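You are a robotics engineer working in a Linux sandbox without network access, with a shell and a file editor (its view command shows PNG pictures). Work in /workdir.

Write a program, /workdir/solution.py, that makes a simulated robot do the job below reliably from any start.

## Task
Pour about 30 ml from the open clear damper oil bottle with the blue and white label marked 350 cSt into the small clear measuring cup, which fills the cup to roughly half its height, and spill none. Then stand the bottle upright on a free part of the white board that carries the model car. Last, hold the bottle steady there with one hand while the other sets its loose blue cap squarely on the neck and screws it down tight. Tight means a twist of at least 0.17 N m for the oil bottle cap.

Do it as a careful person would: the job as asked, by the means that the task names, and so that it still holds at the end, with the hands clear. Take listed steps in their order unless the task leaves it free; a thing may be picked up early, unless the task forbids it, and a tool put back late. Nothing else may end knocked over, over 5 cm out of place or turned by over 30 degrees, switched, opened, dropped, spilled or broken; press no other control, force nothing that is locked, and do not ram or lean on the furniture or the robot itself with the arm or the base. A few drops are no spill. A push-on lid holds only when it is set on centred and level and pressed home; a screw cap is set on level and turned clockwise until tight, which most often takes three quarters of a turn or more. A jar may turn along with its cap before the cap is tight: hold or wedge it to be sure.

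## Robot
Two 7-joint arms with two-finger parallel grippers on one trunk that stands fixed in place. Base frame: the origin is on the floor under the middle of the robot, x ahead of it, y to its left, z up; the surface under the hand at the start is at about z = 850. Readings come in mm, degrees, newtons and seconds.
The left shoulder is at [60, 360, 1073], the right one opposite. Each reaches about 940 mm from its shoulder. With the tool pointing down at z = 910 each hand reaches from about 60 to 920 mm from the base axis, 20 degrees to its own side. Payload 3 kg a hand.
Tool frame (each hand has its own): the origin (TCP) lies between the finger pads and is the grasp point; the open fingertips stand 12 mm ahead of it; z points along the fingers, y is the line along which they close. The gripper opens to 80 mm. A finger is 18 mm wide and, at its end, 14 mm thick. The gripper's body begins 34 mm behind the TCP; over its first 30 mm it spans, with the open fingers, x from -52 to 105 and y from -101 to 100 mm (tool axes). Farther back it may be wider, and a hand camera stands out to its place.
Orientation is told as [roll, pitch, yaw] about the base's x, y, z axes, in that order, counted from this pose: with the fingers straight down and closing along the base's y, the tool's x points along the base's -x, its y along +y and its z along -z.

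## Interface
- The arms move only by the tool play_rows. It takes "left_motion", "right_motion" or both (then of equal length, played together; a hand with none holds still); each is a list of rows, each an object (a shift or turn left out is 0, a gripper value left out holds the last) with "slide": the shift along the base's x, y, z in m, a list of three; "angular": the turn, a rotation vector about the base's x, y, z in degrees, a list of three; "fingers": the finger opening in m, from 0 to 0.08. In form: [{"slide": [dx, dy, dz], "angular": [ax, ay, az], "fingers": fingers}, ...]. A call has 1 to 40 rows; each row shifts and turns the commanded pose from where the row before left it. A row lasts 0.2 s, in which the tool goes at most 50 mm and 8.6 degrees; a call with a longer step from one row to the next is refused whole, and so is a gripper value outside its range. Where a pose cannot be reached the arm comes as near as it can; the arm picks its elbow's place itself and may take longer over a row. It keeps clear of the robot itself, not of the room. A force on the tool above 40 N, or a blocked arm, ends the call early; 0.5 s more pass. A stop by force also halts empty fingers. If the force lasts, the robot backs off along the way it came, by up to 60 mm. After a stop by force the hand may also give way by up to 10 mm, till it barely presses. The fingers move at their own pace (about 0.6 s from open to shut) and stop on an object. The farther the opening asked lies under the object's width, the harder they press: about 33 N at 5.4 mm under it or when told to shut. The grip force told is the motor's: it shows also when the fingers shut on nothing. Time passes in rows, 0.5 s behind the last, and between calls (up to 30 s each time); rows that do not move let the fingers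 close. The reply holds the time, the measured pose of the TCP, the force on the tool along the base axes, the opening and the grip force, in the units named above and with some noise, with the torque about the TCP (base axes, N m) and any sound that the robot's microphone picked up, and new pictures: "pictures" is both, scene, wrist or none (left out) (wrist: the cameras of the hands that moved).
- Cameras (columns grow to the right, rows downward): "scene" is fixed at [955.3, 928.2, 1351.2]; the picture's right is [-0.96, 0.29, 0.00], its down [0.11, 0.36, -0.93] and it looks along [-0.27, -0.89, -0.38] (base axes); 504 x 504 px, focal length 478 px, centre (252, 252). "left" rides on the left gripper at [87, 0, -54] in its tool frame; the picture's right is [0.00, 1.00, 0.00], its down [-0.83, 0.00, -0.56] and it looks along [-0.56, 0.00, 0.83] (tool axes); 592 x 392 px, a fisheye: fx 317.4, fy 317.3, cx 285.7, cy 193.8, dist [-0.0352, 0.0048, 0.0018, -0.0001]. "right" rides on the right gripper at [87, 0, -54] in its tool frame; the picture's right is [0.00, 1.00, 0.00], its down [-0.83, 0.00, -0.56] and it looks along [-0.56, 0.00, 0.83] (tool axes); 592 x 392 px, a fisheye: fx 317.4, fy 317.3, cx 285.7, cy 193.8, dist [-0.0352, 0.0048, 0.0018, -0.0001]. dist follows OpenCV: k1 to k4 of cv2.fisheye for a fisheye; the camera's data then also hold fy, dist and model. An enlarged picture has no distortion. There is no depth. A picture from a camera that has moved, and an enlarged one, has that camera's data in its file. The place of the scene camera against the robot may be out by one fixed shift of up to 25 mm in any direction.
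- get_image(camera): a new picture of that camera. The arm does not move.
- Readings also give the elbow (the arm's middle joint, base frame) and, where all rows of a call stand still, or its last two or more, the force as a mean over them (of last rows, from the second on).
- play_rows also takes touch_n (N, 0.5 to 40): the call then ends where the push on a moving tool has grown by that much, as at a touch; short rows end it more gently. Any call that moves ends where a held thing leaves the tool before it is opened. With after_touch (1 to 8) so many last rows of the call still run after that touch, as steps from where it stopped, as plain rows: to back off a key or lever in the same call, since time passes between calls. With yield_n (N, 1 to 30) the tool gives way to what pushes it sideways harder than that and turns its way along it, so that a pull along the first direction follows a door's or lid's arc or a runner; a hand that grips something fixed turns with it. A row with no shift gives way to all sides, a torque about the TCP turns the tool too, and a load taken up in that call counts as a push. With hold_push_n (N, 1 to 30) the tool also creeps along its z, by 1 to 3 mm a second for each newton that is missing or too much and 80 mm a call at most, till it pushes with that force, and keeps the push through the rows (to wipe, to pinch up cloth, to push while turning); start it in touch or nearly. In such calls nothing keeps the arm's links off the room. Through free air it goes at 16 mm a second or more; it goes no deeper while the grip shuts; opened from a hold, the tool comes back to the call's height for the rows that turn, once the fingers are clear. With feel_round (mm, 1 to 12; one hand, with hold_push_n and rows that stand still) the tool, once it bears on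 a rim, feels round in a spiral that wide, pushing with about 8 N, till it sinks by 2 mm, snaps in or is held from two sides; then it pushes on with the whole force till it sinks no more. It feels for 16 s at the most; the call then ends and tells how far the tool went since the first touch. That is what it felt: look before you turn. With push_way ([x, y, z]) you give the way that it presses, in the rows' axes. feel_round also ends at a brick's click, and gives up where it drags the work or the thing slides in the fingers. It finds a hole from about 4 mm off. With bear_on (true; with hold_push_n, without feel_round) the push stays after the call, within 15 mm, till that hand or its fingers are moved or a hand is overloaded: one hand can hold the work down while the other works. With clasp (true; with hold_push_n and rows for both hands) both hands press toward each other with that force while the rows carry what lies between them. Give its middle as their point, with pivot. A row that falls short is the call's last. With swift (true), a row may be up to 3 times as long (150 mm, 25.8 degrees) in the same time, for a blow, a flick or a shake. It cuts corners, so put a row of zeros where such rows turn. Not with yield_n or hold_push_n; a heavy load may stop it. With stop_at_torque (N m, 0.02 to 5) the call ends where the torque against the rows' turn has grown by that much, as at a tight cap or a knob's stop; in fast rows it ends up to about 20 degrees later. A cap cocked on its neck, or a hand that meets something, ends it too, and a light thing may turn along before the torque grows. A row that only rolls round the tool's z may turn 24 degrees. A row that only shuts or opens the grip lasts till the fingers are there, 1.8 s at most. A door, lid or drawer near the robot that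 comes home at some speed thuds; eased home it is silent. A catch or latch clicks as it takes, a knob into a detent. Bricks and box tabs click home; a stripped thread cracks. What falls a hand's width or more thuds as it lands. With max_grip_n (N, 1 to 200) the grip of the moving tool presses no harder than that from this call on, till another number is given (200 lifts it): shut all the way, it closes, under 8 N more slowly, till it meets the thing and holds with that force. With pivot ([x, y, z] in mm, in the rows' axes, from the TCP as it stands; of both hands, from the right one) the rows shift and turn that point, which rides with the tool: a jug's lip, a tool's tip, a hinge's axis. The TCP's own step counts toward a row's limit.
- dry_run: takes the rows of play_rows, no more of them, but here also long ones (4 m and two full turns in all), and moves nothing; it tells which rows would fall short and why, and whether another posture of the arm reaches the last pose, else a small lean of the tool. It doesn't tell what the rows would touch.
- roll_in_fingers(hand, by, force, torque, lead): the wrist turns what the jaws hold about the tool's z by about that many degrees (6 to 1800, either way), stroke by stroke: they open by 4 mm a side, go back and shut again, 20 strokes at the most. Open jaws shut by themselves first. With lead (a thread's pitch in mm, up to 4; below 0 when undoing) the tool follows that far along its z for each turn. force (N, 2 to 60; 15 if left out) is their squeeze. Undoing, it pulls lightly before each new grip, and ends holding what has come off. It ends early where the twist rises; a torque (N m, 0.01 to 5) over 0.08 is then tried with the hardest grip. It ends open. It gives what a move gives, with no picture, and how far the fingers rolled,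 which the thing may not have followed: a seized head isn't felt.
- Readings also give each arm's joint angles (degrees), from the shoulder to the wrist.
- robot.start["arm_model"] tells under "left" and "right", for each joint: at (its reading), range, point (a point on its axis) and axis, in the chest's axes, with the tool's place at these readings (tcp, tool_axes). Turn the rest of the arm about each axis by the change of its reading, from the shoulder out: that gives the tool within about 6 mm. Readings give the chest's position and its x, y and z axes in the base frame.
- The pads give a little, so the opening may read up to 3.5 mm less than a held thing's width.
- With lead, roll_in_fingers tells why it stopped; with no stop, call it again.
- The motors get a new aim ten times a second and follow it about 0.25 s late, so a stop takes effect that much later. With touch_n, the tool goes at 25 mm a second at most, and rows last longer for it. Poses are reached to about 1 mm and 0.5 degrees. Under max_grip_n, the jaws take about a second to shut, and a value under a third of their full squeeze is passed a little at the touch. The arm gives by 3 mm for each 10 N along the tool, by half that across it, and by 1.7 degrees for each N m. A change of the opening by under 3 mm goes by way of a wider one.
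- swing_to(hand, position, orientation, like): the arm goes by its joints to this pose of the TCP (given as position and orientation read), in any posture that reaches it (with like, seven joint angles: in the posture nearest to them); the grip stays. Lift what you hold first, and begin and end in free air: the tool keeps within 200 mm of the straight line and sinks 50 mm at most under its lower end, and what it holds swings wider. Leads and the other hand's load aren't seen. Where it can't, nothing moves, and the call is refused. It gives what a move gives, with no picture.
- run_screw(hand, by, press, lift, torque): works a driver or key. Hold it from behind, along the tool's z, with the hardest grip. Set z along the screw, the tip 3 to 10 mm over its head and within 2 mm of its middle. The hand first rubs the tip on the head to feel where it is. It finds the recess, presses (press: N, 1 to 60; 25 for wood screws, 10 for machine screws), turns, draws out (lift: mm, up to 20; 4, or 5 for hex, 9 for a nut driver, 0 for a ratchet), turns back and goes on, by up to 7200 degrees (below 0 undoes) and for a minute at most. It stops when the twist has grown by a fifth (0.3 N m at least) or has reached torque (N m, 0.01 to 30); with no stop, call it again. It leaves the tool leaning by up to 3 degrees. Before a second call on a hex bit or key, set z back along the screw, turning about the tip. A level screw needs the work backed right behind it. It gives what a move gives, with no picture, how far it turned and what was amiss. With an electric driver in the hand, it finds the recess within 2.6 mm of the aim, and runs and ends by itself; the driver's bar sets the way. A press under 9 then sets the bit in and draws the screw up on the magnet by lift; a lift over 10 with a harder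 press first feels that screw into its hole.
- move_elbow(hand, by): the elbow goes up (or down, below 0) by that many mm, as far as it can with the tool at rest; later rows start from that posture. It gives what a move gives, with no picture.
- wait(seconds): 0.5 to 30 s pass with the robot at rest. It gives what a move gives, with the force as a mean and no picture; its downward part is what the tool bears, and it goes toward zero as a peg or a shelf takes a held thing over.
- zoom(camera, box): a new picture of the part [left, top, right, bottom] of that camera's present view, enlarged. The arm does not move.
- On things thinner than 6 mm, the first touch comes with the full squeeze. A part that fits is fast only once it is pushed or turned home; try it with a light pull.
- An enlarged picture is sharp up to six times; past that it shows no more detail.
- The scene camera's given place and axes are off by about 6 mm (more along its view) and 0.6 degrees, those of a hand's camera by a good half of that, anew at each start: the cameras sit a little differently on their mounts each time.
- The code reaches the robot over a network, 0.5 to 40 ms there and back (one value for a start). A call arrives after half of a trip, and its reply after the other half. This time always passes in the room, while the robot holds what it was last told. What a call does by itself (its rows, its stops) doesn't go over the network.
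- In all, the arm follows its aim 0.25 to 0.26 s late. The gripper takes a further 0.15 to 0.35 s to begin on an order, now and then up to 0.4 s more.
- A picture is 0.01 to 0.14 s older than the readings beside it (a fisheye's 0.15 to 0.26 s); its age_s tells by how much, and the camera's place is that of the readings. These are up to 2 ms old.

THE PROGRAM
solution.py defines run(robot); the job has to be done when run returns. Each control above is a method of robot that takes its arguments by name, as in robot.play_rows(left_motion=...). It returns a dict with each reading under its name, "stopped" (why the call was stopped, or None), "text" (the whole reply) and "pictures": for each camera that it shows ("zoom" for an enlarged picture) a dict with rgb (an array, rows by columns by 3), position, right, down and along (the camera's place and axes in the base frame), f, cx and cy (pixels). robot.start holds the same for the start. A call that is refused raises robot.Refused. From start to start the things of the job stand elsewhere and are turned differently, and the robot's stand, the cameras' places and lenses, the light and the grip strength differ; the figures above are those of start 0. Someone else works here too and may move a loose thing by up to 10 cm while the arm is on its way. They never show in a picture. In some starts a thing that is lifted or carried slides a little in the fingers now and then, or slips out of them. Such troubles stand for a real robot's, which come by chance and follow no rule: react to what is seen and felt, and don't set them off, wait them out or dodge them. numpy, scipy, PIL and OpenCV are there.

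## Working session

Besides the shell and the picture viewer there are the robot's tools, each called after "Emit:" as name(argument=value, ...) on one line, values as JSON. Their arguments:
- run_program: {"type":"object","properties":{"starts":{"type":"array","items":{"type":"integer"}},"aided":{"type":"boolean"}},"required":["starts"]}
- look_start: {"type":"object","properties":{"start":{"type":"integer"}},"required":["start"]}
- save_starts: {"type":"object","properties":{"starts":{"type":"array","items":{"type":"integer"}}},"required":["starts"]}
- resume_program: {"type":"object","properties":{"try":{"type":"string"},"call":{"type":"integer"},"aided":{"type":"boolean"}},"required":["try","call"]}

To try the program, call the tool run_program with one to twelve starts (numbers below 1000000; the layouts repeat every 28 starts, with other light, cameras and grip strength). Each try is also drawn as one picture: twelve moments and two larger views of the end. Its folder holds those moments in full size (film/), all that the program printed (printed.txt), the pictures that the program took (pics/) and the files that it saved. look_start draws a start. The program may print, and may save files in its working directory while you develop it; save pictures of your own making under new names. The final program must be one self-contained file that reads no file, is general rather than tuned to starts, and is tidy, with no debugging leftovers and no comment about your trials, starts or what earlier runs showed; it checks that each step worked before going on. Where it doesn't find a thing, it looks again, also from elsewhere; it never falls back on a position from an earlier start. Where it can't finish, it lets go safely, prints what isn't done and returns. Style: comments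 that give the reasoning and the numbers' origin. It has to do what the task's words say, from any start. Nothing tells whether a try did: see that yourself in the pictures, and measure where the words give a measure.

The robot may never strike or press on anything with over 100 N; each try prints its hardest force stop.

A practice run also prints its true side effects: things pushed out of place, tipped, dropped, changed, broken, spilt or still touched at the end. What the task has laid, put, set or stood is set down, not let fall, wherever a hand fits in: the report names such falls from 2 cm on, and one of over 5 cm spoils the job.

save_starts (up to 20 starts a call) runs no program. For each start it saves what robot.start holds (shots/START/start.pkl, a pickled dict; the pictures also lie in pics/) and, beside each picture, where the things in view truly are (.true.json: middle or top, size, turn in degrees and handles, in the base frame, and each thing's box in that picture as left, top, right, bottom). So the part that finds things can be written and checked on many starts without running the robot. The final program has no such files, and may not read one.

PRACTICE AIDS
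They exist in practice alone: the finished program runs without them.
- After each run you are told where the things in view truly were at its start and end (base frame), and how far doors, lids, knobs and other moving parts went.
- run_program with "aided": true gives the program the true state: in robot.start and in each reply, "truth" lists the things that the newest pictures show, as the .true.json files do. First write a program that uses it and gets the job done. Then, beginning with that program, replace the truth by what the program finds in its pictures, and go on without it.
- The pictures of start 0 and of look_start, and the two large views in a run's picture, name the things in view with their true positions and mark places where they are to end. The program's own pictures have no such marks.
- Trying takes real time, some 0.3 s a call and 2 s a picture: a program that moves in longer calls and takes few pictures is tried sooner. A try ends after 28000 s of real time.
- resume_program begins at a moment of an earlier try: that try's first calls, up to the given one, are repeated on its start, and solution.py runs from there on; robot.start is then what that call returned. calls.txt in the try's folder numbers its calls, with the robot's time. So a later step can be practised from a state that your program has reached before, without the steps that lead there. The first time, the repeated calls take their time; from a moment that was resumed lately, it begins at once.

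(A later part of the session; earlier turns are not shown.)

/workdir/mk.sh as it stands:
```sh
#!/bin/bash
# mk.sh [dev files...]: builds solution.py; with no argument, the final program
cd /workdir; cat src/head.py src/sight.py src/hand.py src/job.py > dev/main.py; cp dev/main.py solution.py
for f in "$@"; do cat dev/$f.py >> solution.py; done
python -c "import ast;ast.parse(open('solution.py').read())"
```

Emit:
run_program(starts=[295,297,298,299,301,309,310,311,312,315], aided=false)

```text
start 295: the program ran to its end; ended at 210 s after 171 calls; force stops 0; side effects: none; picture: runs/024_start295/film.png
truly, at the start (base frame, mm): damper oil bottle middle [409.0, 122.0, 905.0], turned -123.0 degrees; measuring cup middle [698.0, 354.0, 882.0], turned -47.0 degrees; set-up board middle [908.0, 100.0, 860.0], turned -90.0 degrees; oil bottle cap middle [680.0, -120.0, 861.0], turned -90.0 degrees; wheel hub middle [749.0, 54.0, 904.0], turned to 0.0 degrees (shut 0.0, open 360.0); rear axle middle [749.0, 92.0, 904.0], turned to 0.0 degrees (shut 0.0, open 360.0); battery pack middle [750.0, 520.0, 862.0], turned -83.0 degrees
truly, at the end (base frame, mm): damper oil bottle middle [733.0, -21.0, 922.0], turned -153.0 degrees; measuring cup middle [698.0, 354.0, 882.0], turned -47.0 degrees; set-up board middle [908.0, 100.0, 860.0], turned -90.0 degrees; oil bottle cap middle [733.0, -21.0, 973.0], turned 62.0 degrees; wheel hub middle [749.0, 54.0, 904.0], turned to 0.0 degrees (shut 0.0, open 360.0); pinion gear middle [771.0, 67.0, 907.0], turned to -0.0 degrees (shut 0.0, open 360.0); rear axle middle [749.0, 92.0, 904.0], turned to 0.0 degrees (shut 0.0, open 360.0); spur gear middle [760.0, -204.0, 859.0], turned -90.0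 degrees; parts tray middle [760.0, -230.0, 863.0], turned -90.0 degrees; plus battery plug middle [822.0, 135.0, 913.0], turned -69.0 degrees; model car chassis middle [873.0, 100.0, 918.0], turned -90.0 degrees; spur gear middle [760.0, -254.0, 859.0], turned -90.0 degrees; plus battery lead middle [853.0, 128.0, 914.0]; minus battery lead middle [851.0, 119.0, 903.0]; car stand middle [840.0, 106.0, 877.0], turned -90.0 degrees; tie rod middle [935.0, 83.0, 914.0], turned to -0.0 degrees (shut -15.0, open 15.0)
truly, parts that move: wheel hub turns from 0 (shut) to 360 (open) degrees: 0 at the start, 0 to 0 on the way, 0 at the end; rear axle turns from 0 (shut) to 360 (open) degrees: 0 at the start, 0 to 0 on the way, 0 at the end; pinion gear turns from 0 (shut) to 360 (open) degrees: -0 at the start, -0 to -0 on the way, -0 at the end; tie rod turns from -15 (shut) to 15 (open) degrees: 0 at the start, 0 to 0 on the way, -0 at the end; steering knuckle turns from -8 (shut) to 95 (open) degrees: 0 at the start, 0 to 0 on the way, 0 at the end; tie rod turns from -15 (shut) to 15 (open) degrees: -0 at the start, -0 to -0 on the way, -0 at the end; tie rod turns from -15 (shut) to 15 (open) degrees: 0 at the start, 0 to 0 on the way, 0 at the end; stub axle turns from 0 (shut) to 360 (open) degrees: -0 at the start, -0 to -0 on the way, -0 at the end
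Poured about 31 ml.
The bottle stands on the board.
The cap is tight at 0.26 N m.

start 297: the program ran to its end; ended at 214 s after 168 calls; force stops 0; side effects: none; picture: runs/024_start297/film.png
truly, at the start (base frame, mm): damper oil bottle middle [519.0, -212.0, 905.0], turned -116.0 degrees; measuring cup middle [633.0, 371.0, 882.0], turned 36.0 degrees; set-up board middle [808.0, 50.0, 860.0], turned -90.0 degrees; rear axle middle [649.0, 42.0, 904.0], turned to 0.0 degrees (shut 0.0, open 360.0); pinion gear middle [671.0, 17.0, 907.0], turned to -0.0 degrees (shut 0.0, open 360.0); plus battery lead middle [753.0, 78.0, 914.0]; wheel hub middle [649.0, 4.0, 904.0], turned to 0.0 degrees (shut 0.0, open 360.0); oil bottle cap middle [580.0, -170.0, 861.0], turned -90.0 degrees; minus battery lead middle [751.0, 69.0, 903.0]; model car chassis middle [773.0, 50.0, 918.0], turned -90.0 degrees; spur gear middle [660.0, -254.0, 859.0], turned -90.0 degrees; parts tray middle [660.0, -280.0, 863.0], turned -90.0 degrees; spur gear middle [660.0, -304.0, 859.0], turned -90.0 degrees; tie rod middle [818.0, 71.0, 916.0], turned to 0.0 degrees (shut -15.0, open 15.0); car stand middle [740.0, 56.0, 877.0], turned -90.0 degrees; gear grease lid middle [792.0, 156.0, 884.0], turned -87.0 degrees
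truly, at the end (base frame, mm): damper oil bottle middle [635.0, -65.0, 922.0], turned -98.0 degrees; measuring cup middle [633.0, 371.0, 882.0], turned 36.0 degrees; set-up board middle [808.0, 50.0, 860.0], turned -90.0 degrees; oil bottle cap middle [635.0, -65.0, 973.0], turned 61.0 degrees; wheel hub middle [649.0, 4.0, 904.0], turned to 0.0 degrees (shut 0.0, open 360.0); pinion gear middle [671.0, 17.0, 907.0], turned to -0.0 degrees (shut 0.0, open 360.0); rear axle middle [649.0, 42.0, 904.0], turned to 0.0 degrees (shut 0.0, open 360.0); spur gear middle [660.0, -254.0, 859.0], turned -90.0 degrees; parts tray middle [660.0, -280.0, 863.0], turned -90.0 degrees; plus battery plug middle [722.0, 85.0, 913.0], turned -69.0 degrees; car stand middle [740.0, 56.0, 877.0], turned -90.0 degrees; model car chassis middle [773.0, 50.0, 918.0], turned -90.0 degrees; plus battery lead middle [753.0, 78.0, 914.0]; minus battery lead middle [751.0, 69.0, 903.0]; spur gear middle [660.0, -304.0, 859.0], turned -90.0 degrees; tie rod middle [834.0, 33.0, 914.0], turned to -0.0 degrees (shut -15.0, open 15.0)
truly, parts that move: rear axle turns from 0 (shut) to 360 (open) degrees: 0 at the start, 0 to 0 on the way, 0 at the end; pinion gear turns from 0 (shut) to 360 (open) degrees: -0 at the start, -0 to -0 on the way, -0 at the end; wheel hub turns from 0 (shut) to 360 (open) degrees: 0 at the start, 0 to 0 on the way, 0 at the end; tie rod turns from -15 (shut) to 15 (open) degrees: 0 at the start, 0 to 0 on the way, -0 at the end; tie rod turns from -15 (shut) to 15 (open) degrees: 0 at the start, 0 to 0 on the way, 0 at the end; tie rod turns from -15 (shut) to 15 (open) degrees: -0 at the start, -0 to -0 on the way, -0 at the end; transmitter power switch slides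 from 0 (shut) to 10 (open) mm: 0 at the start, 0 to 0 on the way, 0 at the end; transmitter steering wheel turns from 0 (shut) to 35 (open) degrees: 0 at the start, 0 to 0 on the way, 0 at the end
Poured about 31 ml.
The bottle stands on the board.
The cap is tight at 0.29 N m.

start 298: the program ran to its end; ended at 203 s after 163 calls; force stops 0; side effects: none; picture: runs/024_start298/film.png
truly, at the start (base frame, mm): damper oil bottle middle [341.0, 196.0, 905.0], turned -104.0 degrees; measuring cup middle [624.0, 410.0, 882.0], turned -7.0 degrees; set-up board middle [808.0, 100.0, 860.0], turned -90.0 degrees; wheel hub middle [649.0, 54.0, 904.0], turned to 0.0 degrees (shut 0.0, open 360.0); pinion gear middle [671.0, 67.0, 907.0], turned to -0.0 degrees (shut 0.0, open 360.0); rear axle middle [649.0, 92.0, 904.0], turned to 0.0 degrees (shut 0.0, open 360.0); oil bottle cap middle [580.0, -120.0, 861.0], turned -90.0 degrees; plus battery lead middle [753.0, 128.0, 914.0]; model car chassis middle [773.0, 100.0, 918.0], turned -90.0 degrees; minus battery lead middle [751.0, 119.0, 903.0]; car stand middle [740.0, 106.0, 877.0], turned -90.0 degrees; battery pack middle [650.0, 520.0, 862.0], turned -83.0 degrees; spur gear middle [660.0, -204.0, 859.0], turned -90.0 degrees; tie rod middle [818.0, 121.0, 916.0], turned to 0.0 degrees (shut -15.0, open 15.0); tie rod middle [835.0, 83.0, 914.0], turned to -0.0 degrees (shut -15.0, open 15.0); cleaning swab middle [715.0, 352.0, 855.0], turned -22.0 degrees
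truly, at the end (base frame, mm): damper oil bottle middle [631.0, -14.0, 922.0], turned -150.0 degrees; measuring cup middle [624.0, 410.0, 882.0], turned -7.0 degrees; set-up board middle [808.0, 100.0, 860.0], turned -90.0 degrees; oil bottle cap middle [631.0, -14.0, 973.0], turned 73.0 degrees; wheel hub middle [649.0, 54.0, 904.0], turned to 0.0 degrees (shut 0.0, open 360.0); pinion gear middle [671.0, 67.0, 907.0], turned to -0.0 degrees (shut 0.0, open 360.0); rear axle middle [649.0, 92.0, 904.0], turned to 0.0 degrees (shut 0.0, open 360.0); spur gear middle [660.0, -204.0, 859.0], turned -90.0 degrees; parts tray middle [660.0, -230.0, 863.0], turned -90.0 degrees; plus battery plug middle [722.0, 135.0, 913.0], turned -69.0 degrees; model car chassis middle [773.0, 100.0, 918.0], turned -90.0 degrees; plus battery lead middle [753.0, 128.0, 914.0]; car stand middle [740.0, 106.0, 877.0], turned -90.0 degrees; minus battery lead middle [751.0, 119.0, 903.0]; spur gear middle [660.0, -254.0, 859.0], turned -90.0 degrees; tie rod middle [835.0, 83.0, 914.0], turned to -0.0 degrees (shut -15.0, open 15.0)
truly, parts that move: wheel hub turns from 0 (shut) to 360 (open) degrees: 0 at the start, 0 to 0 on the way, 0 at the end; pinion gear turns from 0 (shut) to 360 (open) degrees: -0 at the start, -0 to -0 on the way, -0 at the end; rear axle turns from 0 (shut) to 360 (open) degrees: 0 at the start, 0 to 0 on the way, 0 at the end; tie rod turns from -15 (shut) to 15 (open) degrees: 0 at the start, 0 to 0 on the way, 0 at the end; tie rod turns from -15 (shut) to 15 (open) degrees: -0 at the start, -0 to -0 on the way, -0 at the end; tie rod turns from -15 (shut) to 15 (open) degrees: -0 at the start, -0 to -0 on the way, -0 at the end; stub axle turns from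 0 (shut) to 360 (open) degrees: -0 at the start, -0 to -0 on the way, -0 at the end
Poured about 30 ml.
The bottle stands on the board.
The cap is tight at 0.29 N m.

start 299: the program ran to its end; ended at 219 s after 170 calls; force stops 0; side effects: none; picture: runs/024_start299/film.png
truly, at the start (base frame, mm): damper oil bottle middle [548.0, 38.0, 905.0], turned -52.0 degrees; measuring cup middle [675.0, 313.0, 882.0], turned -70.0 degrees; set-up board middle [908.0, 50.0, 860.0], turned -90.0 degrees; oil bottle cap middle [680.0, -170.0, 861.0], turned -90.0 degrees; spur gear middle [760.0, -254.0, 859.0], turned -90.0 degrees; parts tray middle [760.0, -280.0, 863.0], turned -90.0 degrees; spur gear middle [760.0, -304.0, 859.0], turned -90.0 degrees; wheel hub middle [749.0, 4.0, 904.0], turned to 0.0 degrees (shut 0.0, open 360.0); rear axle middle [749.0, 42.0, 904.0], turned to 0.0 degrees (shut 0.0, open 360.0); dusting brush middle [738.0, -444.0, 858.0], turned -20.0 degrees
truly, at the end (base frame, mm): damper oil bottle middle [730.0, -71.0, 922.0], turned -61.0 degrees; measuring cup middle [675.0, 313.0, 882.0], turned -70.0 degrees; set-up board middle [908.0, 50.0, 860.0], turned -90.0 degrees; oil bottle cap middle [730.0, -71.0, 973.0], turned 53.0 degrees; wheel hub middle [749.0, 4.0, 904.0], turned to 0.0 degrees (shut 0.0, open 360.0); pinion gear middle [771.0, 17.0, 907.0], turned to -0.0 degrees (shut 0.0, open 360.0); rear axle middle [749.0, 42.0, 904.0], turned to 0.0 degrees (shut 0.0, open 360.0); spur gear middle [760.0, -254.0, 859.0], turned -90.0 degrees; parts tray middle [760.0, -280.0, 863.0], turned -90.0 degrees; plus battery plug middle [822.0, 85.0, 913.0], turned -69.0 degrees; car stand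 middle [840.0, 56.0, 877.0], turned -90.0 degrees; model car chassis middle [873.0, 50.0, 918.0], turned -90.0 degrees; spur gear middle [760.0, -304.0, 859.0], turned -90.0 degrees; plus battery lead middle [853.0, 78.0, 914.0]; minus battery lead middle [851.0, 69.0, 903.0]; tie rod middle [934.0, 33.0, 914.0], turned to -0.0 degrees (shut -15.0, open 15.0)
truly, parts that move: wheel hub turns from 0 (shut) to 360 (open) degrees: 0 at the start, 0 to 0 on the way, 0 at the end; rear axle turns from 0 (shut) to 360 (open) degrees: 0 at the start, 0 to 0 on the way, 0 at the end; tie rod turns from -15 (shut) to 15 (open) degrees: 0 at the start, 0 to 0 on the way, -0 at the end; pinion gear turns from 0 (shut) to 360 (open) degrees: -0 at the start, -0 to -0 on the way, -0 at the end; car power switch slides from 0 (shut) to 4 (open) mm: 0 at the start, 0 to 0 on the way, 0 at the end; stub axle turns from 0 (shut) to 360 (open) degrees: -0 at the start, -0 to -0 on the way, -0 at the end; tie rod turns from -15 (shut) to 15 (open) degrees: -0 at the start, -0 to -0 on the way, -0 at the end; tie rod turns from -15 (shut) to 15 (open) degrees: 0 at the start, 0 to 0 on the way, 0 at the end
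Poured about 31 ml.
The bottle stands on the board.
The cap is tight at 0.29 N m.

start 301: the program ran to its end; ended at 213 s after 170 calls; force stops 0; side effects: none; picture: runs/024_start301/film.png
truly, at the start (base frame, mm): damper oil bottle middle [519.0, -226.0, 905.0], turned 13.0 degrees; measuring cup middle [616.0, 248.0, 882.0], turned -57.0 degrees; set-up board middle [808.0, 50.0, 860.0], turned -90.0 degrees; rear axle middle [649.0, 42.0, 904.0], turned to 0.0 degrees (shut 0.0, open 360.0); plus battery lead middle [753.0, 78.0, 914.0]; pinion gear middle [671.0, 17.0, 907.0], turned to -0.0 degrees (shut 0.0, open 360.0); minus battery lead middle [751.0, 69.0, 903.0]; wheel hub middle [649.0, 4.0, 904.0], turned to 0.0 degrees (shut 0.0, open 360.0); model car chassis middle [773.0, 50.0, 918.0], turned -90.0 degrees; gear grease lid middle [792.0, 156.0, 884.0], turned -87.0 degrees; cleaning swab middle [715.0, 302.0, 855.0], turned -22.0 degrees; jar holder middle [792.0, 156.0, 879.0], turned -108.0 degrees; car stand middle [740.0, 56.0, 877.0], turned -90.0 degrees; tie rod middle [818.0, 71.0, 916.0], turned to 0.0 degrees (shut -15.0, open 15.0); oil bottle cap middle [580.0, -170.0, 861.0], turned -90.0 degrees; spur gear middle [660.0, -304.0, 859.0], turned -90.0 degrees
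truly, at the end (base frame, mm): damper oil bottle middle [627.0, -68.0, 922.0], turned 31.0 degrees; measuring cup middle [616.0, 248.0, 882.0], turned -57.0 degrees; set-up board middle [808.0, 50.0, 860.0], turned -90.0 degrees; oil bottle cap middle [627.0, -68.0, 973.0], turned 60.0 degrees; wheel hub middle [649.0, 4.0, 904.0], turned to 0.0 degrees (shut 0.0, open 360.0); pinion gear middle [671.0, 17.0, 907.0], turned to -0.0 degrees (shut 0.0, open 360.0); rear axle middle [649.0, 42.0, 904.0], turned to 0.0 degrees (shut 0.0, open 360.0); spur gear middle [660.0, -254.0, 859.0], turned -90.0 degrees; parts tray middle [660.0, -280.0, 863.0], turned -90.0 degrees; plus battery plug middle [722.0, 85.0, 913.0], turned -69.0 degrees; model car chassis middle [773.0, 50.0, 918.0], turned -90.0 degrees; plus battery lead middle [753.0, 78.0, 914.0]; minus battery lead middle [751.0, 69.0, 903.0]; spur gear middle [660.0, -304.0, 859.0], turned -90.0 degrees; car stand middle [740.0, 56.0, 877.0], turned -90.0 degrees; minus battery plug middle [729.0, 80.0, 891.0], turned -127.0 degrees
truly, parts that move: rear axle turns from 0 (shut) to 360 (open) degrees: 0 at the start, 0 to 0 on the way, 0 at the end; pinion gear turns from 0 (shut) to 360 (open) degrees: -0 at the start, -0 to -0 on the way, -0 at the end; wheel hub turns from 0 (shut) to 360 (open) degrees: 0 at the start, 0 to 0 on the way, 0 at the end; tie rod turns from -15 (shut) to 15 (open) degrees: 0 at the start, 0 to 0 on the way, -0 at the end; steering knuckle turns from -25 (shut) to 25 (open) degrees: 0 at the start, 0 to 0 on the way, 0 at the end; transmitter power switch slides from 0 (shut) to 10 (open) mm: 0 at the start, 0 to 0 on the way, 0 at the end; transmitter steering wheel turns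 from 0 (shut) to 35 (open) degrees: 0 at the start, 0 to 0 on the way, 0 at the end; tie rod turns from -15 (shut) to 15 (open) degrees: -0 at the start, -0 to -0 on the way, -0 at the end
Poured about 31 ml.
The bottle stands on the board.
The cap is tight at 0.29 N m.

start 309: the program ran to its end; ended at 223 s after 169 calls; force stops 0; side effects: none; picture: runs/024_start309/film.png
truly, at the start (base frame, mm): damper oil bottle middle [525.0, -213.0, 905.0], turned 42.0 degrees; measuring cup middle [681.0, 371.0, 882.0], turned 18.0 degrees; set-up board middle [908.0, 50.0, 860.0], turned -90.0 degrees; rear axle middle [749.0, 42.0, 904.0], turned to 0.0 degrees (shut 0.0, open 360.0); pinion gear middle [771.0, 17.0, 907.0], turned to -0.0 degrees (shut 0.0, open 360.0); wheel hub middle [749.0, 4.0, 904.0], turned to 0.0 degrees (shut 0.0, open 360.0); plus battery lead middle [853.0, 78.0, 914.0]; minus battery lead middle [851.0, 69.0, 903.0]; model car chassis middle [873.0, 50.0, 918.0], turned -90.0 degrees; car stand middle [840.0, 56.0, 877.0], turned -90.0 degrees; gear grease lid middle [892.0, 156.0, 884.0], turned -87.0 degrees; tie rod middle [918.0, 71.0, 916.0], turned to 0.0 degrees (shut -15.0, open 15.0); jar holder middle [892.0, 156.0, 879.0], turned -108.0 degrees; gear grease jar middle [892.0, 156.0, 877.0], turned -87.0 degrees; cleaning swab middle [815.0, 302.0, 855.0], turned -22.0 degrees; tie rod middle [934.0, 33.0, 914.0], turned to -0.0 degrees (shut -15.0, open 15.0)
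truly, at the end (base frame, mm): damper oil bottle middle [730.0, -68.0, 922.0], turned 66.0 degrees; measuring cup middle [681.0, 371.0, 882.0], turned 18.0 degrees; set-up board middle [908.0, 50.0, 860.0], turned -90.0 degrees; oil bottle cap middle [730.0, -68.0, 973.0], turned 69.0 degrees; wheel hub middle [749.0, 4.0, 904.0], turned to 0.0 degrees (shut 0.0, open 360.0); pinion gear middle [771.0, 17.0, 907.0], turned to -0.0 degrees (shut 0.0, open 360.0); rear axle middle [749.0, 42.0, 904.0], turned to 0.0 degrees (shut 0.0, open 360.0); spur gear middle [760.0, -254.0, 859.0], turned -90.0 degrees; parts tray middle [760.0, -280.0, 863.0], turned -90.0 degrees; plus battery plug middle [822.0, 85.0, 913.0], turned -69.0 degrees; model car chassis middle [873.0, 50.0, 918.0], turned -90.0 degrees; plus battery lead middle [853.0, 78.0, 914.0]; car stand middle [840.0, 56.0, 877.0], turned -90.0 degrees; minus battery lead middle [851.0, 69.0, 903.0]; spur gear middle [760.0, -304.0, 859.0], turned -90.0 degrees; tie rod middle [934.0, 33.0, 914.0], turned to -0.0 degrees (shut -15.0, open 15.0)
truly, parts that move: rear axle turns from 0 (shut) to 360 (open) degrees: 0 at the start, 0 to 0 on the way, 0 at the end; pinion gear turns from 0 (shut) to 360 (open) degrees: -0 at the start, -0 to -0 on the way, -0 at the end; wheel hub turns from 0 (shut) to 360 (open) degrees: 0 at the start, 0 to 0 on the way, 0 at the end; tie rod turns from -15 (shut) to 15 (open) degrees: 0 at the start, 0 to 0 on the way, 0 at the end; tie rod turns from -15 (shut) to 15 (open) degrees: -0 at the start, -0 to -0 on the way, -0 at the end; tools drawer slides from 0 (shut) to 380 (open) mm: 0 at the start, 0 to 0 on the way, 0 at the end; lap timer reset key slides from 0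 (shut) to 1 (open) mm: -0 at the start, -0 to -0 on the way, -0 at the end; steering knuckle turns from -8 (shut) to 95 (open) degrees: 0 at the start, 0 to 0 on the way, 0 at the end
Poured about 31 ml.
The bottle stands on the board.
The cap is tight at 0.28 N m.

start 310: the program ran to its end; ended at 213 s after 170 calls; force stops 0; side effects: none; picture: runs/024_start310/film.png
truly, at the start (base frame, mm): damper oil bottle middle [379.0, 182.0, 905.0], turned -156.0 degrees; measuring cup middle [628.0, 481.0, 882.0], turned -94.0 degrees; set-up board middle [858.0, 100.0, 860.0], turned -90.0 degrees; wheel hub middle [699.0, 54.0, 904.0], turned to 0.0 degrees (shut 0.0, open 360.0); rear axle middle [699.0, 92.0, 904.0], turned to 0.0 degrees (shut 0.0, open 360.0); oil bottle cap middle [630.0, -120.0, 861.0], turned -90.0 degrees; model car chassis middle [823.0, 100.0, 918.0], turned -90.0 degrees; spur gear middle [710.0, -204.0, 859.0], turned -90.0 degrees; car stand middle [790.0, 106.0, 877.0], turned -90.0 degrees; parts tray middle [710.0, -230.0, 863.0], turned -90.0 degrees
truly, at the end (base frame, mm): damper oil bottle middle [685.0, -15.0, 922.0], turned 152.0 degrees; measuring cup middle [628.0, 481.0, 882.0], turned -95.0 degrees; set-up board middle [858.0, 100.0, 860.0], turned -90.0 degrees; oil bottle cap middle [685.0, -15.0, 973.0], turned 47.0 degrees; wheel hub middle [699.0, 54.0, 904.0], turned to 0.0 degrees (shut 0.0, open 360.0); pinion gear middle [721.0, 67.0, 907.0], turned to -0.0 degrees (shut 0.0, open 360.0); rear axle middle [699.0, 92.0, 904.0], turned to 0.0 degrees (shut 0.0, open 360.0); spur gear middle [710.0, -204.0, 859.0], turned -90.0 degrees; parts tray middle [710.0, -230.0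, 863.0], turned -90.0 degrees; plus battery plug middle [772.0, 135.0, 913.0], turned -69.0 degrees; model car chassis middle [823.0, 100.0, 918.0], turned -90.0 degrees; car stand middle [790.0, 106.0, 877.0], turned -90.0 degrees; plus battery lead middle [803.0, 128.0, 914.0]; minus battery lead middle [801.0, 119.0, 903.0]; spur gear middle [710.0, -254.0, 859.0], turned -90.0 degrees; tie rod middle [884.0, 83.0, 914.0], turned to -0.0 degrees (shut -15.0, open 15.0)
truly, parts that move: wheel hub turns from 0 (shut) to 360 (open) degrees: 0 at the start, 0 to 0 on the way, 0 at the end; rear axle turns from 0 (shut) to 360 (open) degrees: 0 at the start, 0 to 0 on the way, 0 at the end; pinion gear turns from 0 (shut) to 360 (open) degrees: -0 at the start, -0 to -0 on the way, -0 at the end; lap timer reset key slides from 0 (shut) to 1 (open) mm: -0 at the start, -0 to -0 on the way, -0 at the end; lap timer start key slides from 0 (shut) to 1 (open) mm: -0 at the start, -0 to -0 on the way, -0 at the end; transmitter steering wheel turns from 0 (shut) to 35 (open) degrees: 0 at the start, 0 to 0 on the way, 0 at the end; transmitter power switch slides from 0 (shut) to 10 (open) mm: 0 at the start, 0 to 0 on the way, 0 at the end; tie rod turns from -15 (shut) to 15 (open) degrees: -0 at the start, -0 to -0 on the way, -0 at the end
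Poured about 31 ml.
The bottle stands on the board.
The cap is tight at 0.28 N m.

start 311: the program ran to its end; ended at 213 s after 169 calls; force stops 0; side effects: none; picture: runs/024_start311/film.png
truly, at the start (base frame, mm): damper oil bottle middle [542.0, 214.0, 905.0], turned 13.0 degrees; measuring cup middle [640.0, 337.0, 882.0], turned 9.0 degrees; set-up board middle [858.0, 50.0, 860.0], turned -90.0 degrees; wheel hub middle [699.0, 4.0, 904.0], turned to 0.0 degrees (shut 0.0, open 360.0); rear axle middle [699.0, 42.0, 904.0], turned to 0.0 degrees (shut 0.0, open 360.0); oil bottle cap middle [630.0, -170.0, 861.0], turned -90.0 degrees; model car chassis middle [823.0, 50.0, 918.0], turned -90.0 degrees; car stand middle [790.0, 56.0, 877.0], turned -90.0 degrees
truly, at the end (base frame, mm): damper oil bottle middle [681.0, -74.0, 922.0], turned -29.0 degrees; measuring cup middle [640.0, 337.0, 882.0], turned 9.0 degrees; set-up board middle [858.0, 50.0, 860.0], turned -90.0 degrees; oil bottle cap middle [681.0, -74.0, 973.0], turned 74.0 degrees; wheel hub middle [699.0, 4.0, 904.0], turned to 0.0 degrees (shut 0.0, open 360.0); pinion gear middle [721.0, 17.0, 907.0], turned to -0.0 degrees (shut 0.0, open 360.0); rear axle middle [699.0, 42.0, 904.0], turned to 0.0 degrees (shut 0.0, open 360.0); spur gear middle [710.0, -254.0, 859.0], turned -90.0 degrees; parts tray middle [710.0, -280.0, 863.0], turned -90.0 degrees; plus battery plug middle [772.0, 85.0, 913.0], turned -69.0 degrees; spur gear middle [710.0, -304.0, 859.0], turned -90.0 degrees; model car chassis middle [823.0, 50.0, 918.0], turned -90.0 degrees; car stand middle [790.0, 56.0, 877.0], turned -90.0 degrees; plus battery lead middle [803.0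, 78.0, 914.0]; minus battery lead middle [801.0, 69.0, 903.0]; tie rod middle [884.0, 33.0, 914.0], turned to -0.0 degrees (shut -15.0, open 15.0)
truly, parts that move: wheel hub turns from 0 (shut) to 360 (open) degrees: 0 at the start, 0 to 0 on the way, 0 at the end; rear axle turns from 0 (shut) to 360 (open) degrees: 0 at the start, 0 to 0 on the way, 0 at the end; lap timer reset key slides from 0 (shut) to 1 (open) mm: -0 at the start, -0 to -0 on the way, -0 at the end; transmitter steering wheel turns from 0 (shut) to 35 (open) degrees: 0 at the start, 0 to 0 on the way, 0 at the end; tie rod turns from -15 (shut) to 15 (open) degrees: 0 at the start, 0 to 0 on the way, -0 at the end; steering knuckle turns from -25 (shut) to 25 (open) degrees: 0 at the start, 0 to 0 on the way, 0 at the end; pinion gear turns from 0 (shut) to 360 (open) degrees: -0 at the start, -0 to -0 on the way, -0 at the end; car power switch slides from 0 (shut) to 4 (open) mm: 0 at the start, 0 to 0 on the way, 0 at the end
Poured about 31 ml.
The bottle stands on the board.
The cap is tight at 0.29 N m.

start 312: the program ran to its end; ended at 205 s after 163 calls; force stops 0; side effects: none; picture: runs/024_start312/film.png
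truly, at the start (base frame, mm): damper oil bottle middle [514.0, 74.0, 905.0], turned 38.0 degrees; measuring cup middle [663.0, 309.0, 882.0], turned 99.0 degrees; set-up board middle [858.0, 100.0, 860.0], turned -90.0 degrees; oil bottle cap middle [630.0, -120.0, 861.0], turned -90.0 degrees; wheel hub middle [699.0, 54.0, 904.0], turned to 0.0 degrees (shut 0.0, open 360.0); pinion gear middle [721.0, 67.0, 907.0], turned to -0.0 degrees (shut 0.0, open 360.0); rear axle middle [699.0, 92.0, 904.0], turned to 0.0 degrees (shut 0.0, open 360.0); spur gear middle [710.0, -204.0, 859.0], turned -90.0 degrees; parts tray middle [710.0, -230.0, 863.0], turned -90.0 degrees; spur gear middle [710.0, -254.0, 859.0], turned -90.0 degrees; model car chassis middle [823.0, 100.0, 918.0], turned -90.0 degrees; plus battery lead middle [803.0, 128.0, 914.0]; car stand middle [790.0, 106.0, 877.0], turned -90.0 degrees; nut driver middle [906.0, -166.0, 862.0], turned 65.0 degrees; battery pack middle [700.0, 520.0, 862.0], turned -83.0 degrees
truly, at the end (base frame, mm): damper oil bottle middle [684.0, -12.0, 922.0], turned 15.0 degrees; measuring cup middle [663.0, 309.0, 882.0], turned 99.0 degrees; set-up board middle [858.0, 100.0, 860.0], turned -90.0 degrees; oil bottle cap middle [684.0, -12.0, 973.0], turned 59.0 degrees; wheel hub middle [699.0, 54.0, 904.0], turned to 0.0 degrees (shut 0.0, open 360.0); pinion gear middle [721.0, 67.0, 907.0], turned to -0.0 degrees (shut 0.0, open 360.0); rear axle middle [699.0, 92.0, 904.0], turned to 0.0 degrees (shut 0.0, open 360.0); spur gear middle [710.0, -204.0, 859.0], turned -90.0 degrees; parts tray middle [710.0, -230.0, 863.0], turned -90.0 degrees; plus battery plug middle [772.0, 135.0, 913.0], turned -69.0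 degrees; model car chassis middle [823.0, 100.0, 918.0], turned -90.0 degrees; car stand middle [790.0, 106.0, 877.0], turned -90.0 degrees; plus battery lead middle [803.0, 128.0, 914.0]; minus battery lead middle [801.0, 119.0, 903.0]; spur gear middle [710.0, -254.0, 859.0], turned -90.0 degrees; tie rod middle [885.0, 83.0, 914.0], turned to -0.0 degrees (shut -15.0, open 15.0)
truly, parts that move: wheel hub turns from 0 (shut) to 360 (open) degrees: 0 at the start, 0 to 0 on the way, 0 at the end; pinion gear turns from 0 (shut) to 360 (open) degrees: -0 at the start, -0 to -0 on the way, -0 at the end; rear axle turns from 0 (shut) to 360 (open) degrees: 0 at the start, 0 to 0 on the way, 0 at the end; tie rod turns from -15 (shut) to 15 (open) degrees: 0 at the start, 0 to 0 on the way, 0 at the end; tie rod turns from -15 (shut) to 15 (open) degrees: -0 at the start, -0 to -0 on the way, -0 at the end; car power switch slides from 0 (shut) to 4 (open) mm: 0 at the start, 0 to 0 on the way, 0 at the end; tie rod turns from -15 (shut) to 15 (open) degrees: 0 at the start, 0 to 0 on the way, -0 at the end; stub axle turns from 0 (shut) to 360 (open) degrees: -0 at the start, -0 to -0 on the way, -0 at the end
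Poured about 30 ml.
The bottle stands on the board.
The cap is tight at 0.29 N m.

start 315: the program ran to its end; ended at 277 s after 184 calls; force stops 0; side effects: none; picture: runs/024_start315/film.png
truly, at the start (base frame, mm): damper oil bottle middle [530.0, -246.0, 905.0], turned 161.0 degrees; measuring cup middle [623.0, 231.0, 882.0], turned 177.0 degrees; set-up board middle [858.0, 0.0, 860.0], turned -90.0 degrees; rear axle middle [699.0, -8.0, 904.0], turned to 0.0 degrees (shut 0.0, open 360.0); spur gear middle [710.0, -354.0, 859.0], turned -90.0 degrees; dusting brush middle [688.0, -494.0, 858.0], turned -20.0 degrees; parts tray middle [710.0, -330.0, 863.0], turned -90.0 degrees; spur gear middle [710.0, -304.0, 859.0], turned -90.0 degrees; wheel hub middle [699.0, -46.0, 904.0], turned to 0.0 degrees (shut 0.0, open 360.0); oil bottle cap middle [630.0, -220.0, 861.0], turned -90.0 degrees; pinion gear middle [721.0, -33.0, 907.0], turned to -0.0 degrees (shut 0.0, open 360.0); plus battery lead middle [803.0, 28.0, 914.0]; hex driver middle [865.0, -426.0, 938.0], turned -90.0 degrees; hex driver middle [865.0, -462.0, 938.0], turned -90.0 degrees; model car chassis middle [823.0, 0.0, 918.0], turned -90.0 degrees; hex driver middle [865.0, -498.0, 938.0], turned -90.0 degrees
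truly, at the end (base frame, mm): damper oil bottle middle [685.0, -126.0, 922.0], turned -173.0 degrees; measuring cup middle [623.0, 231.0, 882.0], turned 177.0 degrees; set-up board middle [858.0, 0.0, 860.0], turned -90.0 degrees; oil bottle cap middle [685.0, -126.0, 974.0], turned 149.0 degrees; wheel hub middle [699.0, -46.0, 904.0], turned to 0.0 degrees (shut 0.0, open 360.0); pinion gear middle [721.0, -33.0, 907.0], turned to -0.0 degrees (shut 0.0, open 360.0); rear axle middle [699.0, -8.0, 904.0], turned to 0.0 degrees (shut 0.0, open 360.0); spur gear middle [710.0, -304.0, 859.0], turned -90.0 degrees; parts tray middle [710.0, -330.0, 863.0], turned -90.0 degrees; plus battery plug middle [772.0, 35.0, 913.0], turned -69.0 degrees; model car chassis middle [823.0, 0.0, 918.0], turned -90.0 degrees; minus battery lead middle [801.0, 19.0, 903.0]; plus battery lead middle [803.0, 28.0, 914.0]; minus battery plug middle [779.0, 30.0, 891.0], turned -127.0 degrees; car stand middle [790.0, 6.0, 877.0], turned -90.0 degrees; spur gear middle [710.0, -354.0, 859.0], turned -90.0 degrees
truly, parts that move: rear axle turns from 0 (shut) to 360 (open) degrees: 0 at the start, 0 to 0 on the way, 0 at the end; wheel hub turns from 0 (shut) to 360 (open) degrees: 0 at the start, 0 to 0 on the way, 0 at the end; pinion gear turns from 0 (shut) to 360 (open) degrees: -0 at the start, -0 to -0 on the way, -0 at the end; lap timer reset key slides from 0 (shut) to 1 (open) mm: -0 at the start, -0 to -0 on the way, -0 at the end; transmitter steering wheel turns from 0 (shut) to 35 (open) degrees: 0 at the start, 0 to 0 on the way, 0 at the end; lap timer start key slides from 0 (shut) to 1 (open) mm: -0 at the start, -0 to -0 on the way, -0 at the end; tie rod turns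 from -15 (shut) to 15 (open) degrees: 0 at the start, 0 to 0 on the way, -0 at the end; steering knuckle turns from -8 (shut) to 95 (open) degrees: 0 at the start, 0 to 0 on the way, 0 at the end
Poured about 31 ml.
The bottle stands on the board.
Stopped: the cap takes no more than 0.00 N m. Not done: capping the bottle.
```

```bash
cd /workdir && sed -n 118,190p runs/024_start315/calls.txt | tr '\n' ';'; ls runs/024_start315/pics | grep png | tail -22 | tr '\n' ' '; cat dev/hook.py; cat dev/dg.py
```

```text
118 148.5 s play_rows;119 148.5 s get_image;120 148.7 s get_image;121 150.0 s play_rows;122 152.4 s play_rows;123 153.6 s play_rows;124 153.6 s get_image;125 153.7 s zoom;126 155.1 s play_rows;127 156.7 s play_rows;128 156.8 s get_image;129 156.8 s zoom;130 160.7 s play_rows;131 160.7 s get_image;132 160.7 s zoom;133 163.0 s play_rows;134 164.0 s wait;135 164.1 s get_image;136 164.1 s zoom;137 167.4 s play_rows;138 168.6 s play_rows;139 169.7 s play_rows;140 170.9 s play_rows;141 174.6 s play_rows;142 176.6 s play_rows;143 180.6 s play_rows;144 181.7 s play_rows;145 185.5 s play_rows;146 187.7 s play_rows;147 191.4 s play_rows;148 192.6 s play_rows;149 196.3 s play_rows;150 199.1 s play_rows;151 202.8 s play_rows;152 203.8 s play_rows;153 207.5 s play_rows;154 210.0 s play_rows;155 213.7 s play_rows;156 214.9 s play_rows;157 218.7 s play_rows;158 221.5 s play_rows;159 225.5 s play_rows;160 226.4 s play_rows;161 230.2 s play_rows;162 233.1 s play_rows;163 236.9 s play_rows;164 238.0 s play_rows;165 241.8 s play_rows;166 244.3 s play_rows;167 248.2 s play_rows;168 249.4 s play_rows;169 253.2 s play_rows;170 255.6 s play_rows;171 259.4 s play_rows;172 260.3 s play_rows;173 264.1 s play_rows;174 266.5 s play_rows;175 268.8 s play_rows;176 270.0 s play_rows;177 270.0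 s get_image;178 270.1 s zoom;179 271.5 s play_rows;180 272.4 s play_rows;181 272.5 s get_image;182 272.5 s zoom;183 273.5 s play_rows;184 276.9 s play_rows;123_zoom.png 128_right.png 129_zoom.png 131_right.png 132_zoom.png 135_right.png 136_zoom.png 138_left.png 141_left.png 142_left.png 146_left.png 147_zoom.png 151_left.png 152_zoom.png 154_right.png 155_zoom.png 158_right.png 159_zoom.png 209_left.png 210_zoom.png 213_left.png 214_zoom.png 

# ===== development hook (not part of the final program) =====
import sys, pickle, warnings, traceback
warnings.simplefilter('ignore')
np.set_printoptions(precision=1, suppress=True, linewidth=220)
_LOG = None; _S = []; _T = {}
_N = {'bottle': 'damper oil bottle', 'cup': 'measuring cup', 'cap': 'oil bottle cap', 'board': 'set-up board'}
def _log(*a): print(*a, file=_LOG)
def _who():
    f = sys._getframe(2); n = []
    while f:
        if isinstance(f.f_locals.get('self'), Job) and not f.f_code.co_name.startswith('<'): n.append(f.f_code.co_name)
        f = f.f_back
    return '<'.join(n[:2])
class _Robot:
    def __init__(s, r): s.r = r; s.start = r.start; s.Refused = r.Refused; s.n = 0; s.truth(r.start)
    def truth(s, r):
        t = r.get('truth') or []
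        if isinstance(t, dict): t = t.get('things', t)
        for k, n in _N.items():
            for x in t:
                if x['name'] == n:
                    if k not in _T or np.abs(np.array(x['centre']) - _T[k]['centre']).max() > 1.5 or abs(x.get('tilt', 0) - _T[k].get('tilt', 0)) > 1: _log('     @', k, x['centre'], 'tilt', x.get('tilt'))
                    _T[k] = x
    def __getattr__(s, name):
        def f(**k):
            s.n += 1; w = _who()
            try: r = getattr(s.r, name)(**k)
            except s.Refused as e: _log(s.n, name, w, 'REFUSED', e); raise
            if 'left_position' in r:
                h = k.get('hand') or ('left' if 'left_motion' in k else 'right' if 'right_motion' in k else 'right' if 'cap' in w or 'twist' in w else 'left')
                ex = [l for l in r['text'].split('\n') if not l.startswith(('time_s', 'left_', 'right_', 'chest', 'left joints', 'right joints', 'stopped in', 'Force stops', 'force stops'))]
                _log(s.n, name[:5], h[0], w, 't', r['time_s'], r[h + '_position'], 'F', r[h + '_ft_force'], 'T', r[h + '_torque'], 'Lz', r['left_torque'][2], 'o', r[h + '_opening'], r[h + '_gripper_force'], ('STOP ' + r['stopped'][:90]) if r.get('stopped') else '', ex or '')
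            else: s.truth(r)
            s.who = w
            return r
        return f
def _wrap(owner, name, fn):
    g = globals(); old = getattr(owner, name) if owner else g[name]
    def new(*a, **k):
        r = old(*a, **k); fn(r, *a, **k); return r
    setattr(owner, name, new) if owner else g.__setitem__(name, new)
def _keep(kind):
    def f(p, hand, *a, **k):
        _S.append(dict(n=hand.robot.n, kind=kind, who=hand.robot.who, h=hand.name, data={**p.data, 'rgb': cv2.imencode('.png', p.data['rgb'])[1]}, pose=tuple(hand.pose), shift=hand.camera_shift, truth=dict(_T)))
    return f
_wrap(Hand, 'look', _keep('pic')); _wrap(Hand, 'zoom', _keep('zoom'))
_last = [0]
_wrap(None, 'rate', lambda r, *a: _last.__setitem__(0, r.max()))
def _meas(r, t, *a, **k):
    key = {'bottle': 'bottle', 'capped bottle': 'bottle', 'cap': 'cap'}.get(t.name, 'cup'); e = ''
    if r is not None and key in _T: e = r - [*_T[key]['centre'][:2], _T[key]['foot_top_z'][0] + (RING_LEVEL if key == 'bottle' else 0)]
    _log('   = %d' % _S[-1]['n'], key, r, 'rating %.2f' % _last[0], 'err', e)
_wrap(Thing, 'measure', _meas)
_wrap(Thing, 'measure_held', lambda r, t, *a: _log('   = %d held' % _S[-1]['n'], t.name, r and (r.foot, round(float(r.lean), 1)), 'rating %.2f' % _last[0]))
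_wrap(None, 'oil_in_cup', lambda r, *a: _log('   = %d oil' % _S[-1]['n'], r, 'rating %.2f' % _last[0]))
_wrap(None, 'height_of', lambda r, *a: _log('   = height', r))
_wrap(None, 'free_spot_on_board', lambda r, *a: _log('   = spot', r))
_wrap(Hand, 'measure_from_above', lambda r, h, *a: _log('   = from above', r, 'shift', h.camera_shift))
for _n in ('centre_cap', 'twist'): _wrap(Job, _n, lambda r, *a, _n=_n: _log('   =', _n, np.round(r, 2).tolist() if r is not None else None))
_run = run
def run(robot):
    global _LOG
    _LOG = open('log.txt', 'w', buffering=1)
    try: _run(_Robot(robot))
    finally: pickle.dump(_S, open('looks.pkl', 'wb'))
"""digest of logs"""
import sys,re,glob,numpy as np
np.set_printoptions(precision=1,suppress=True,linewidth=200)
def nums(s): return [float(x) for x in re.findall(r'-?\d+\.?\d*',s)]
for d in [d for g in sys.argv[1:] for d in sorted(glob.glob('/workdir/runs/'+g))]:
    L=open(d+'/log.txt').read().split('\n'); o=[]; R={}; hb=[];hc=[];oil=[];tw=[];sh=[];ev=[];who='';cen=None;maxF=0
    for l in L:
        m=re.match(r'(\d+) (\w+) ([lr]) (\S+) t ([\d.]+) \[(.*?)\] F \[(.*?)\]',l)
        if m:
            who=m[4].split('<')[0]; p=np.array(nums(m[6])); maxF=max(maxF,np.linalg.norm(nums(m[7])))
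            if 'STOP' in l or "['" in l:
                if who=='set_cap_on': ev.append(f"{m[1]}:cap{'FEEL' if 'sank' in l or 'felt' in l or 'since' in l else ''} dz{p[2]-cen[2]:.1f} d{(p-cen)[:2]}")
                elif not ((who=='set_bottle_down' and 'force on the tool changed' in l) or (who=='screw_cap_down' and 'torque grew' in l)): ev.append(f"{m[1]}:{who} {l[l.index(' o '):][:150]}")
        if 'REFUSED' in l: ev.append(l[:200])
        m=re.match(r'   = (\d+) (held \w+|\w+) (.*) rating (-?[\d.]+)',l)
        if m:
            k=m[2]
            if k=='oil': oil.append(m[3][:4]); continue
            if m[3].startswith('None'): ev.append(f'{m[1]}:no {k}({who}) {m[4]}')
            else: R[k]=min(R.get(k,1),float(m[4]))
            if k.startswith('held') and not m[3].startswith('None'): (hb if 'bottle' in k else hc).append((int(m[1]),np.array(nums(m[3]))))
        if '= twist' in l: tw.append(l.split()[-1])
        if '= from above' in l: sh.append(l[l.index('shift')+6:])
        if '= centre_cap' in l: cen=np.array(nums(l))
        if '= height' in l: o.append('h%.1f'%nums(l)[0])
        if '= spot' in l: o.append(l[5:])
    for H,n in (hb,'bottle'),(hc,'cap'):
        for (i,a),(j,b) in zip(H,H[1:]):
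            if np.abs(a-b).max()>2.5: ev.append(f'{j}:SLIP {n} {b-a}')
    print(d.split('/')[-1],' '.join(f'{k}{v}' for k,v in R.items()),'shift',*sh,'maxF %.0f'%maxF)
    print('    oil',*oil,'twist',*tw,*o); print('    '+'; '.join(ev))
```

View /workdir/runs/024_start315/film.png

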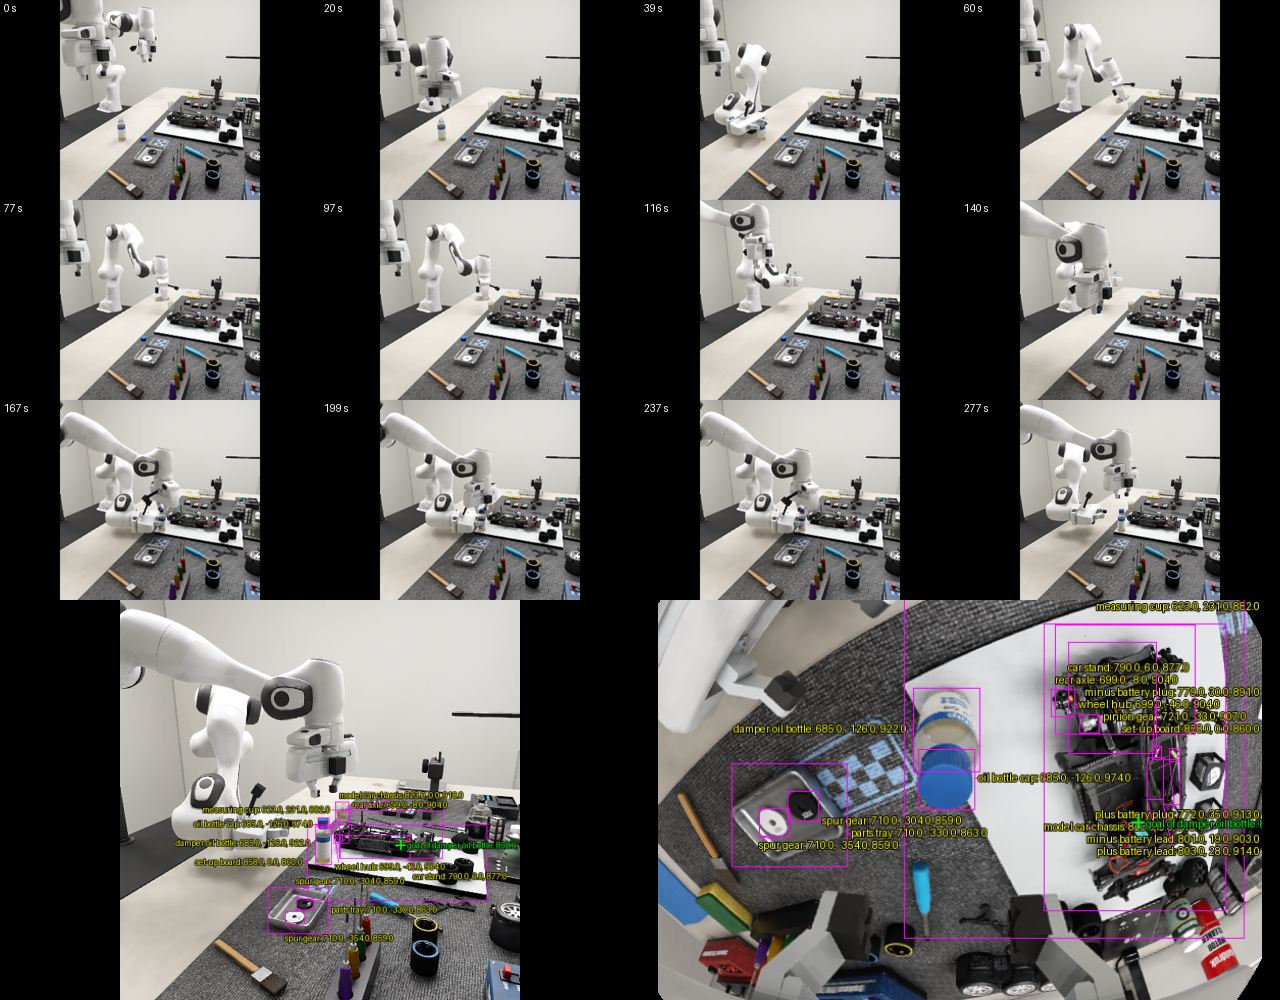

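```bash
cd /workdir && python - <<'EOF'
from PIL import Image
d='runs/024_start315/pics/'
fs=['147_zoom','152_zoom','155_zoom','159_zoom','210_zoom','214_zoom']
W=Image.new('RGB',(1500,1000))
for i,f in enumerate(fs): W.paste(Image.open(d+f+'.png').convert('RGB').resize((500,500)),(i%3*500,i//3*500))
W.save('view/a.png')
EOF
./mk.sh hook
```

```text
(no output)
```

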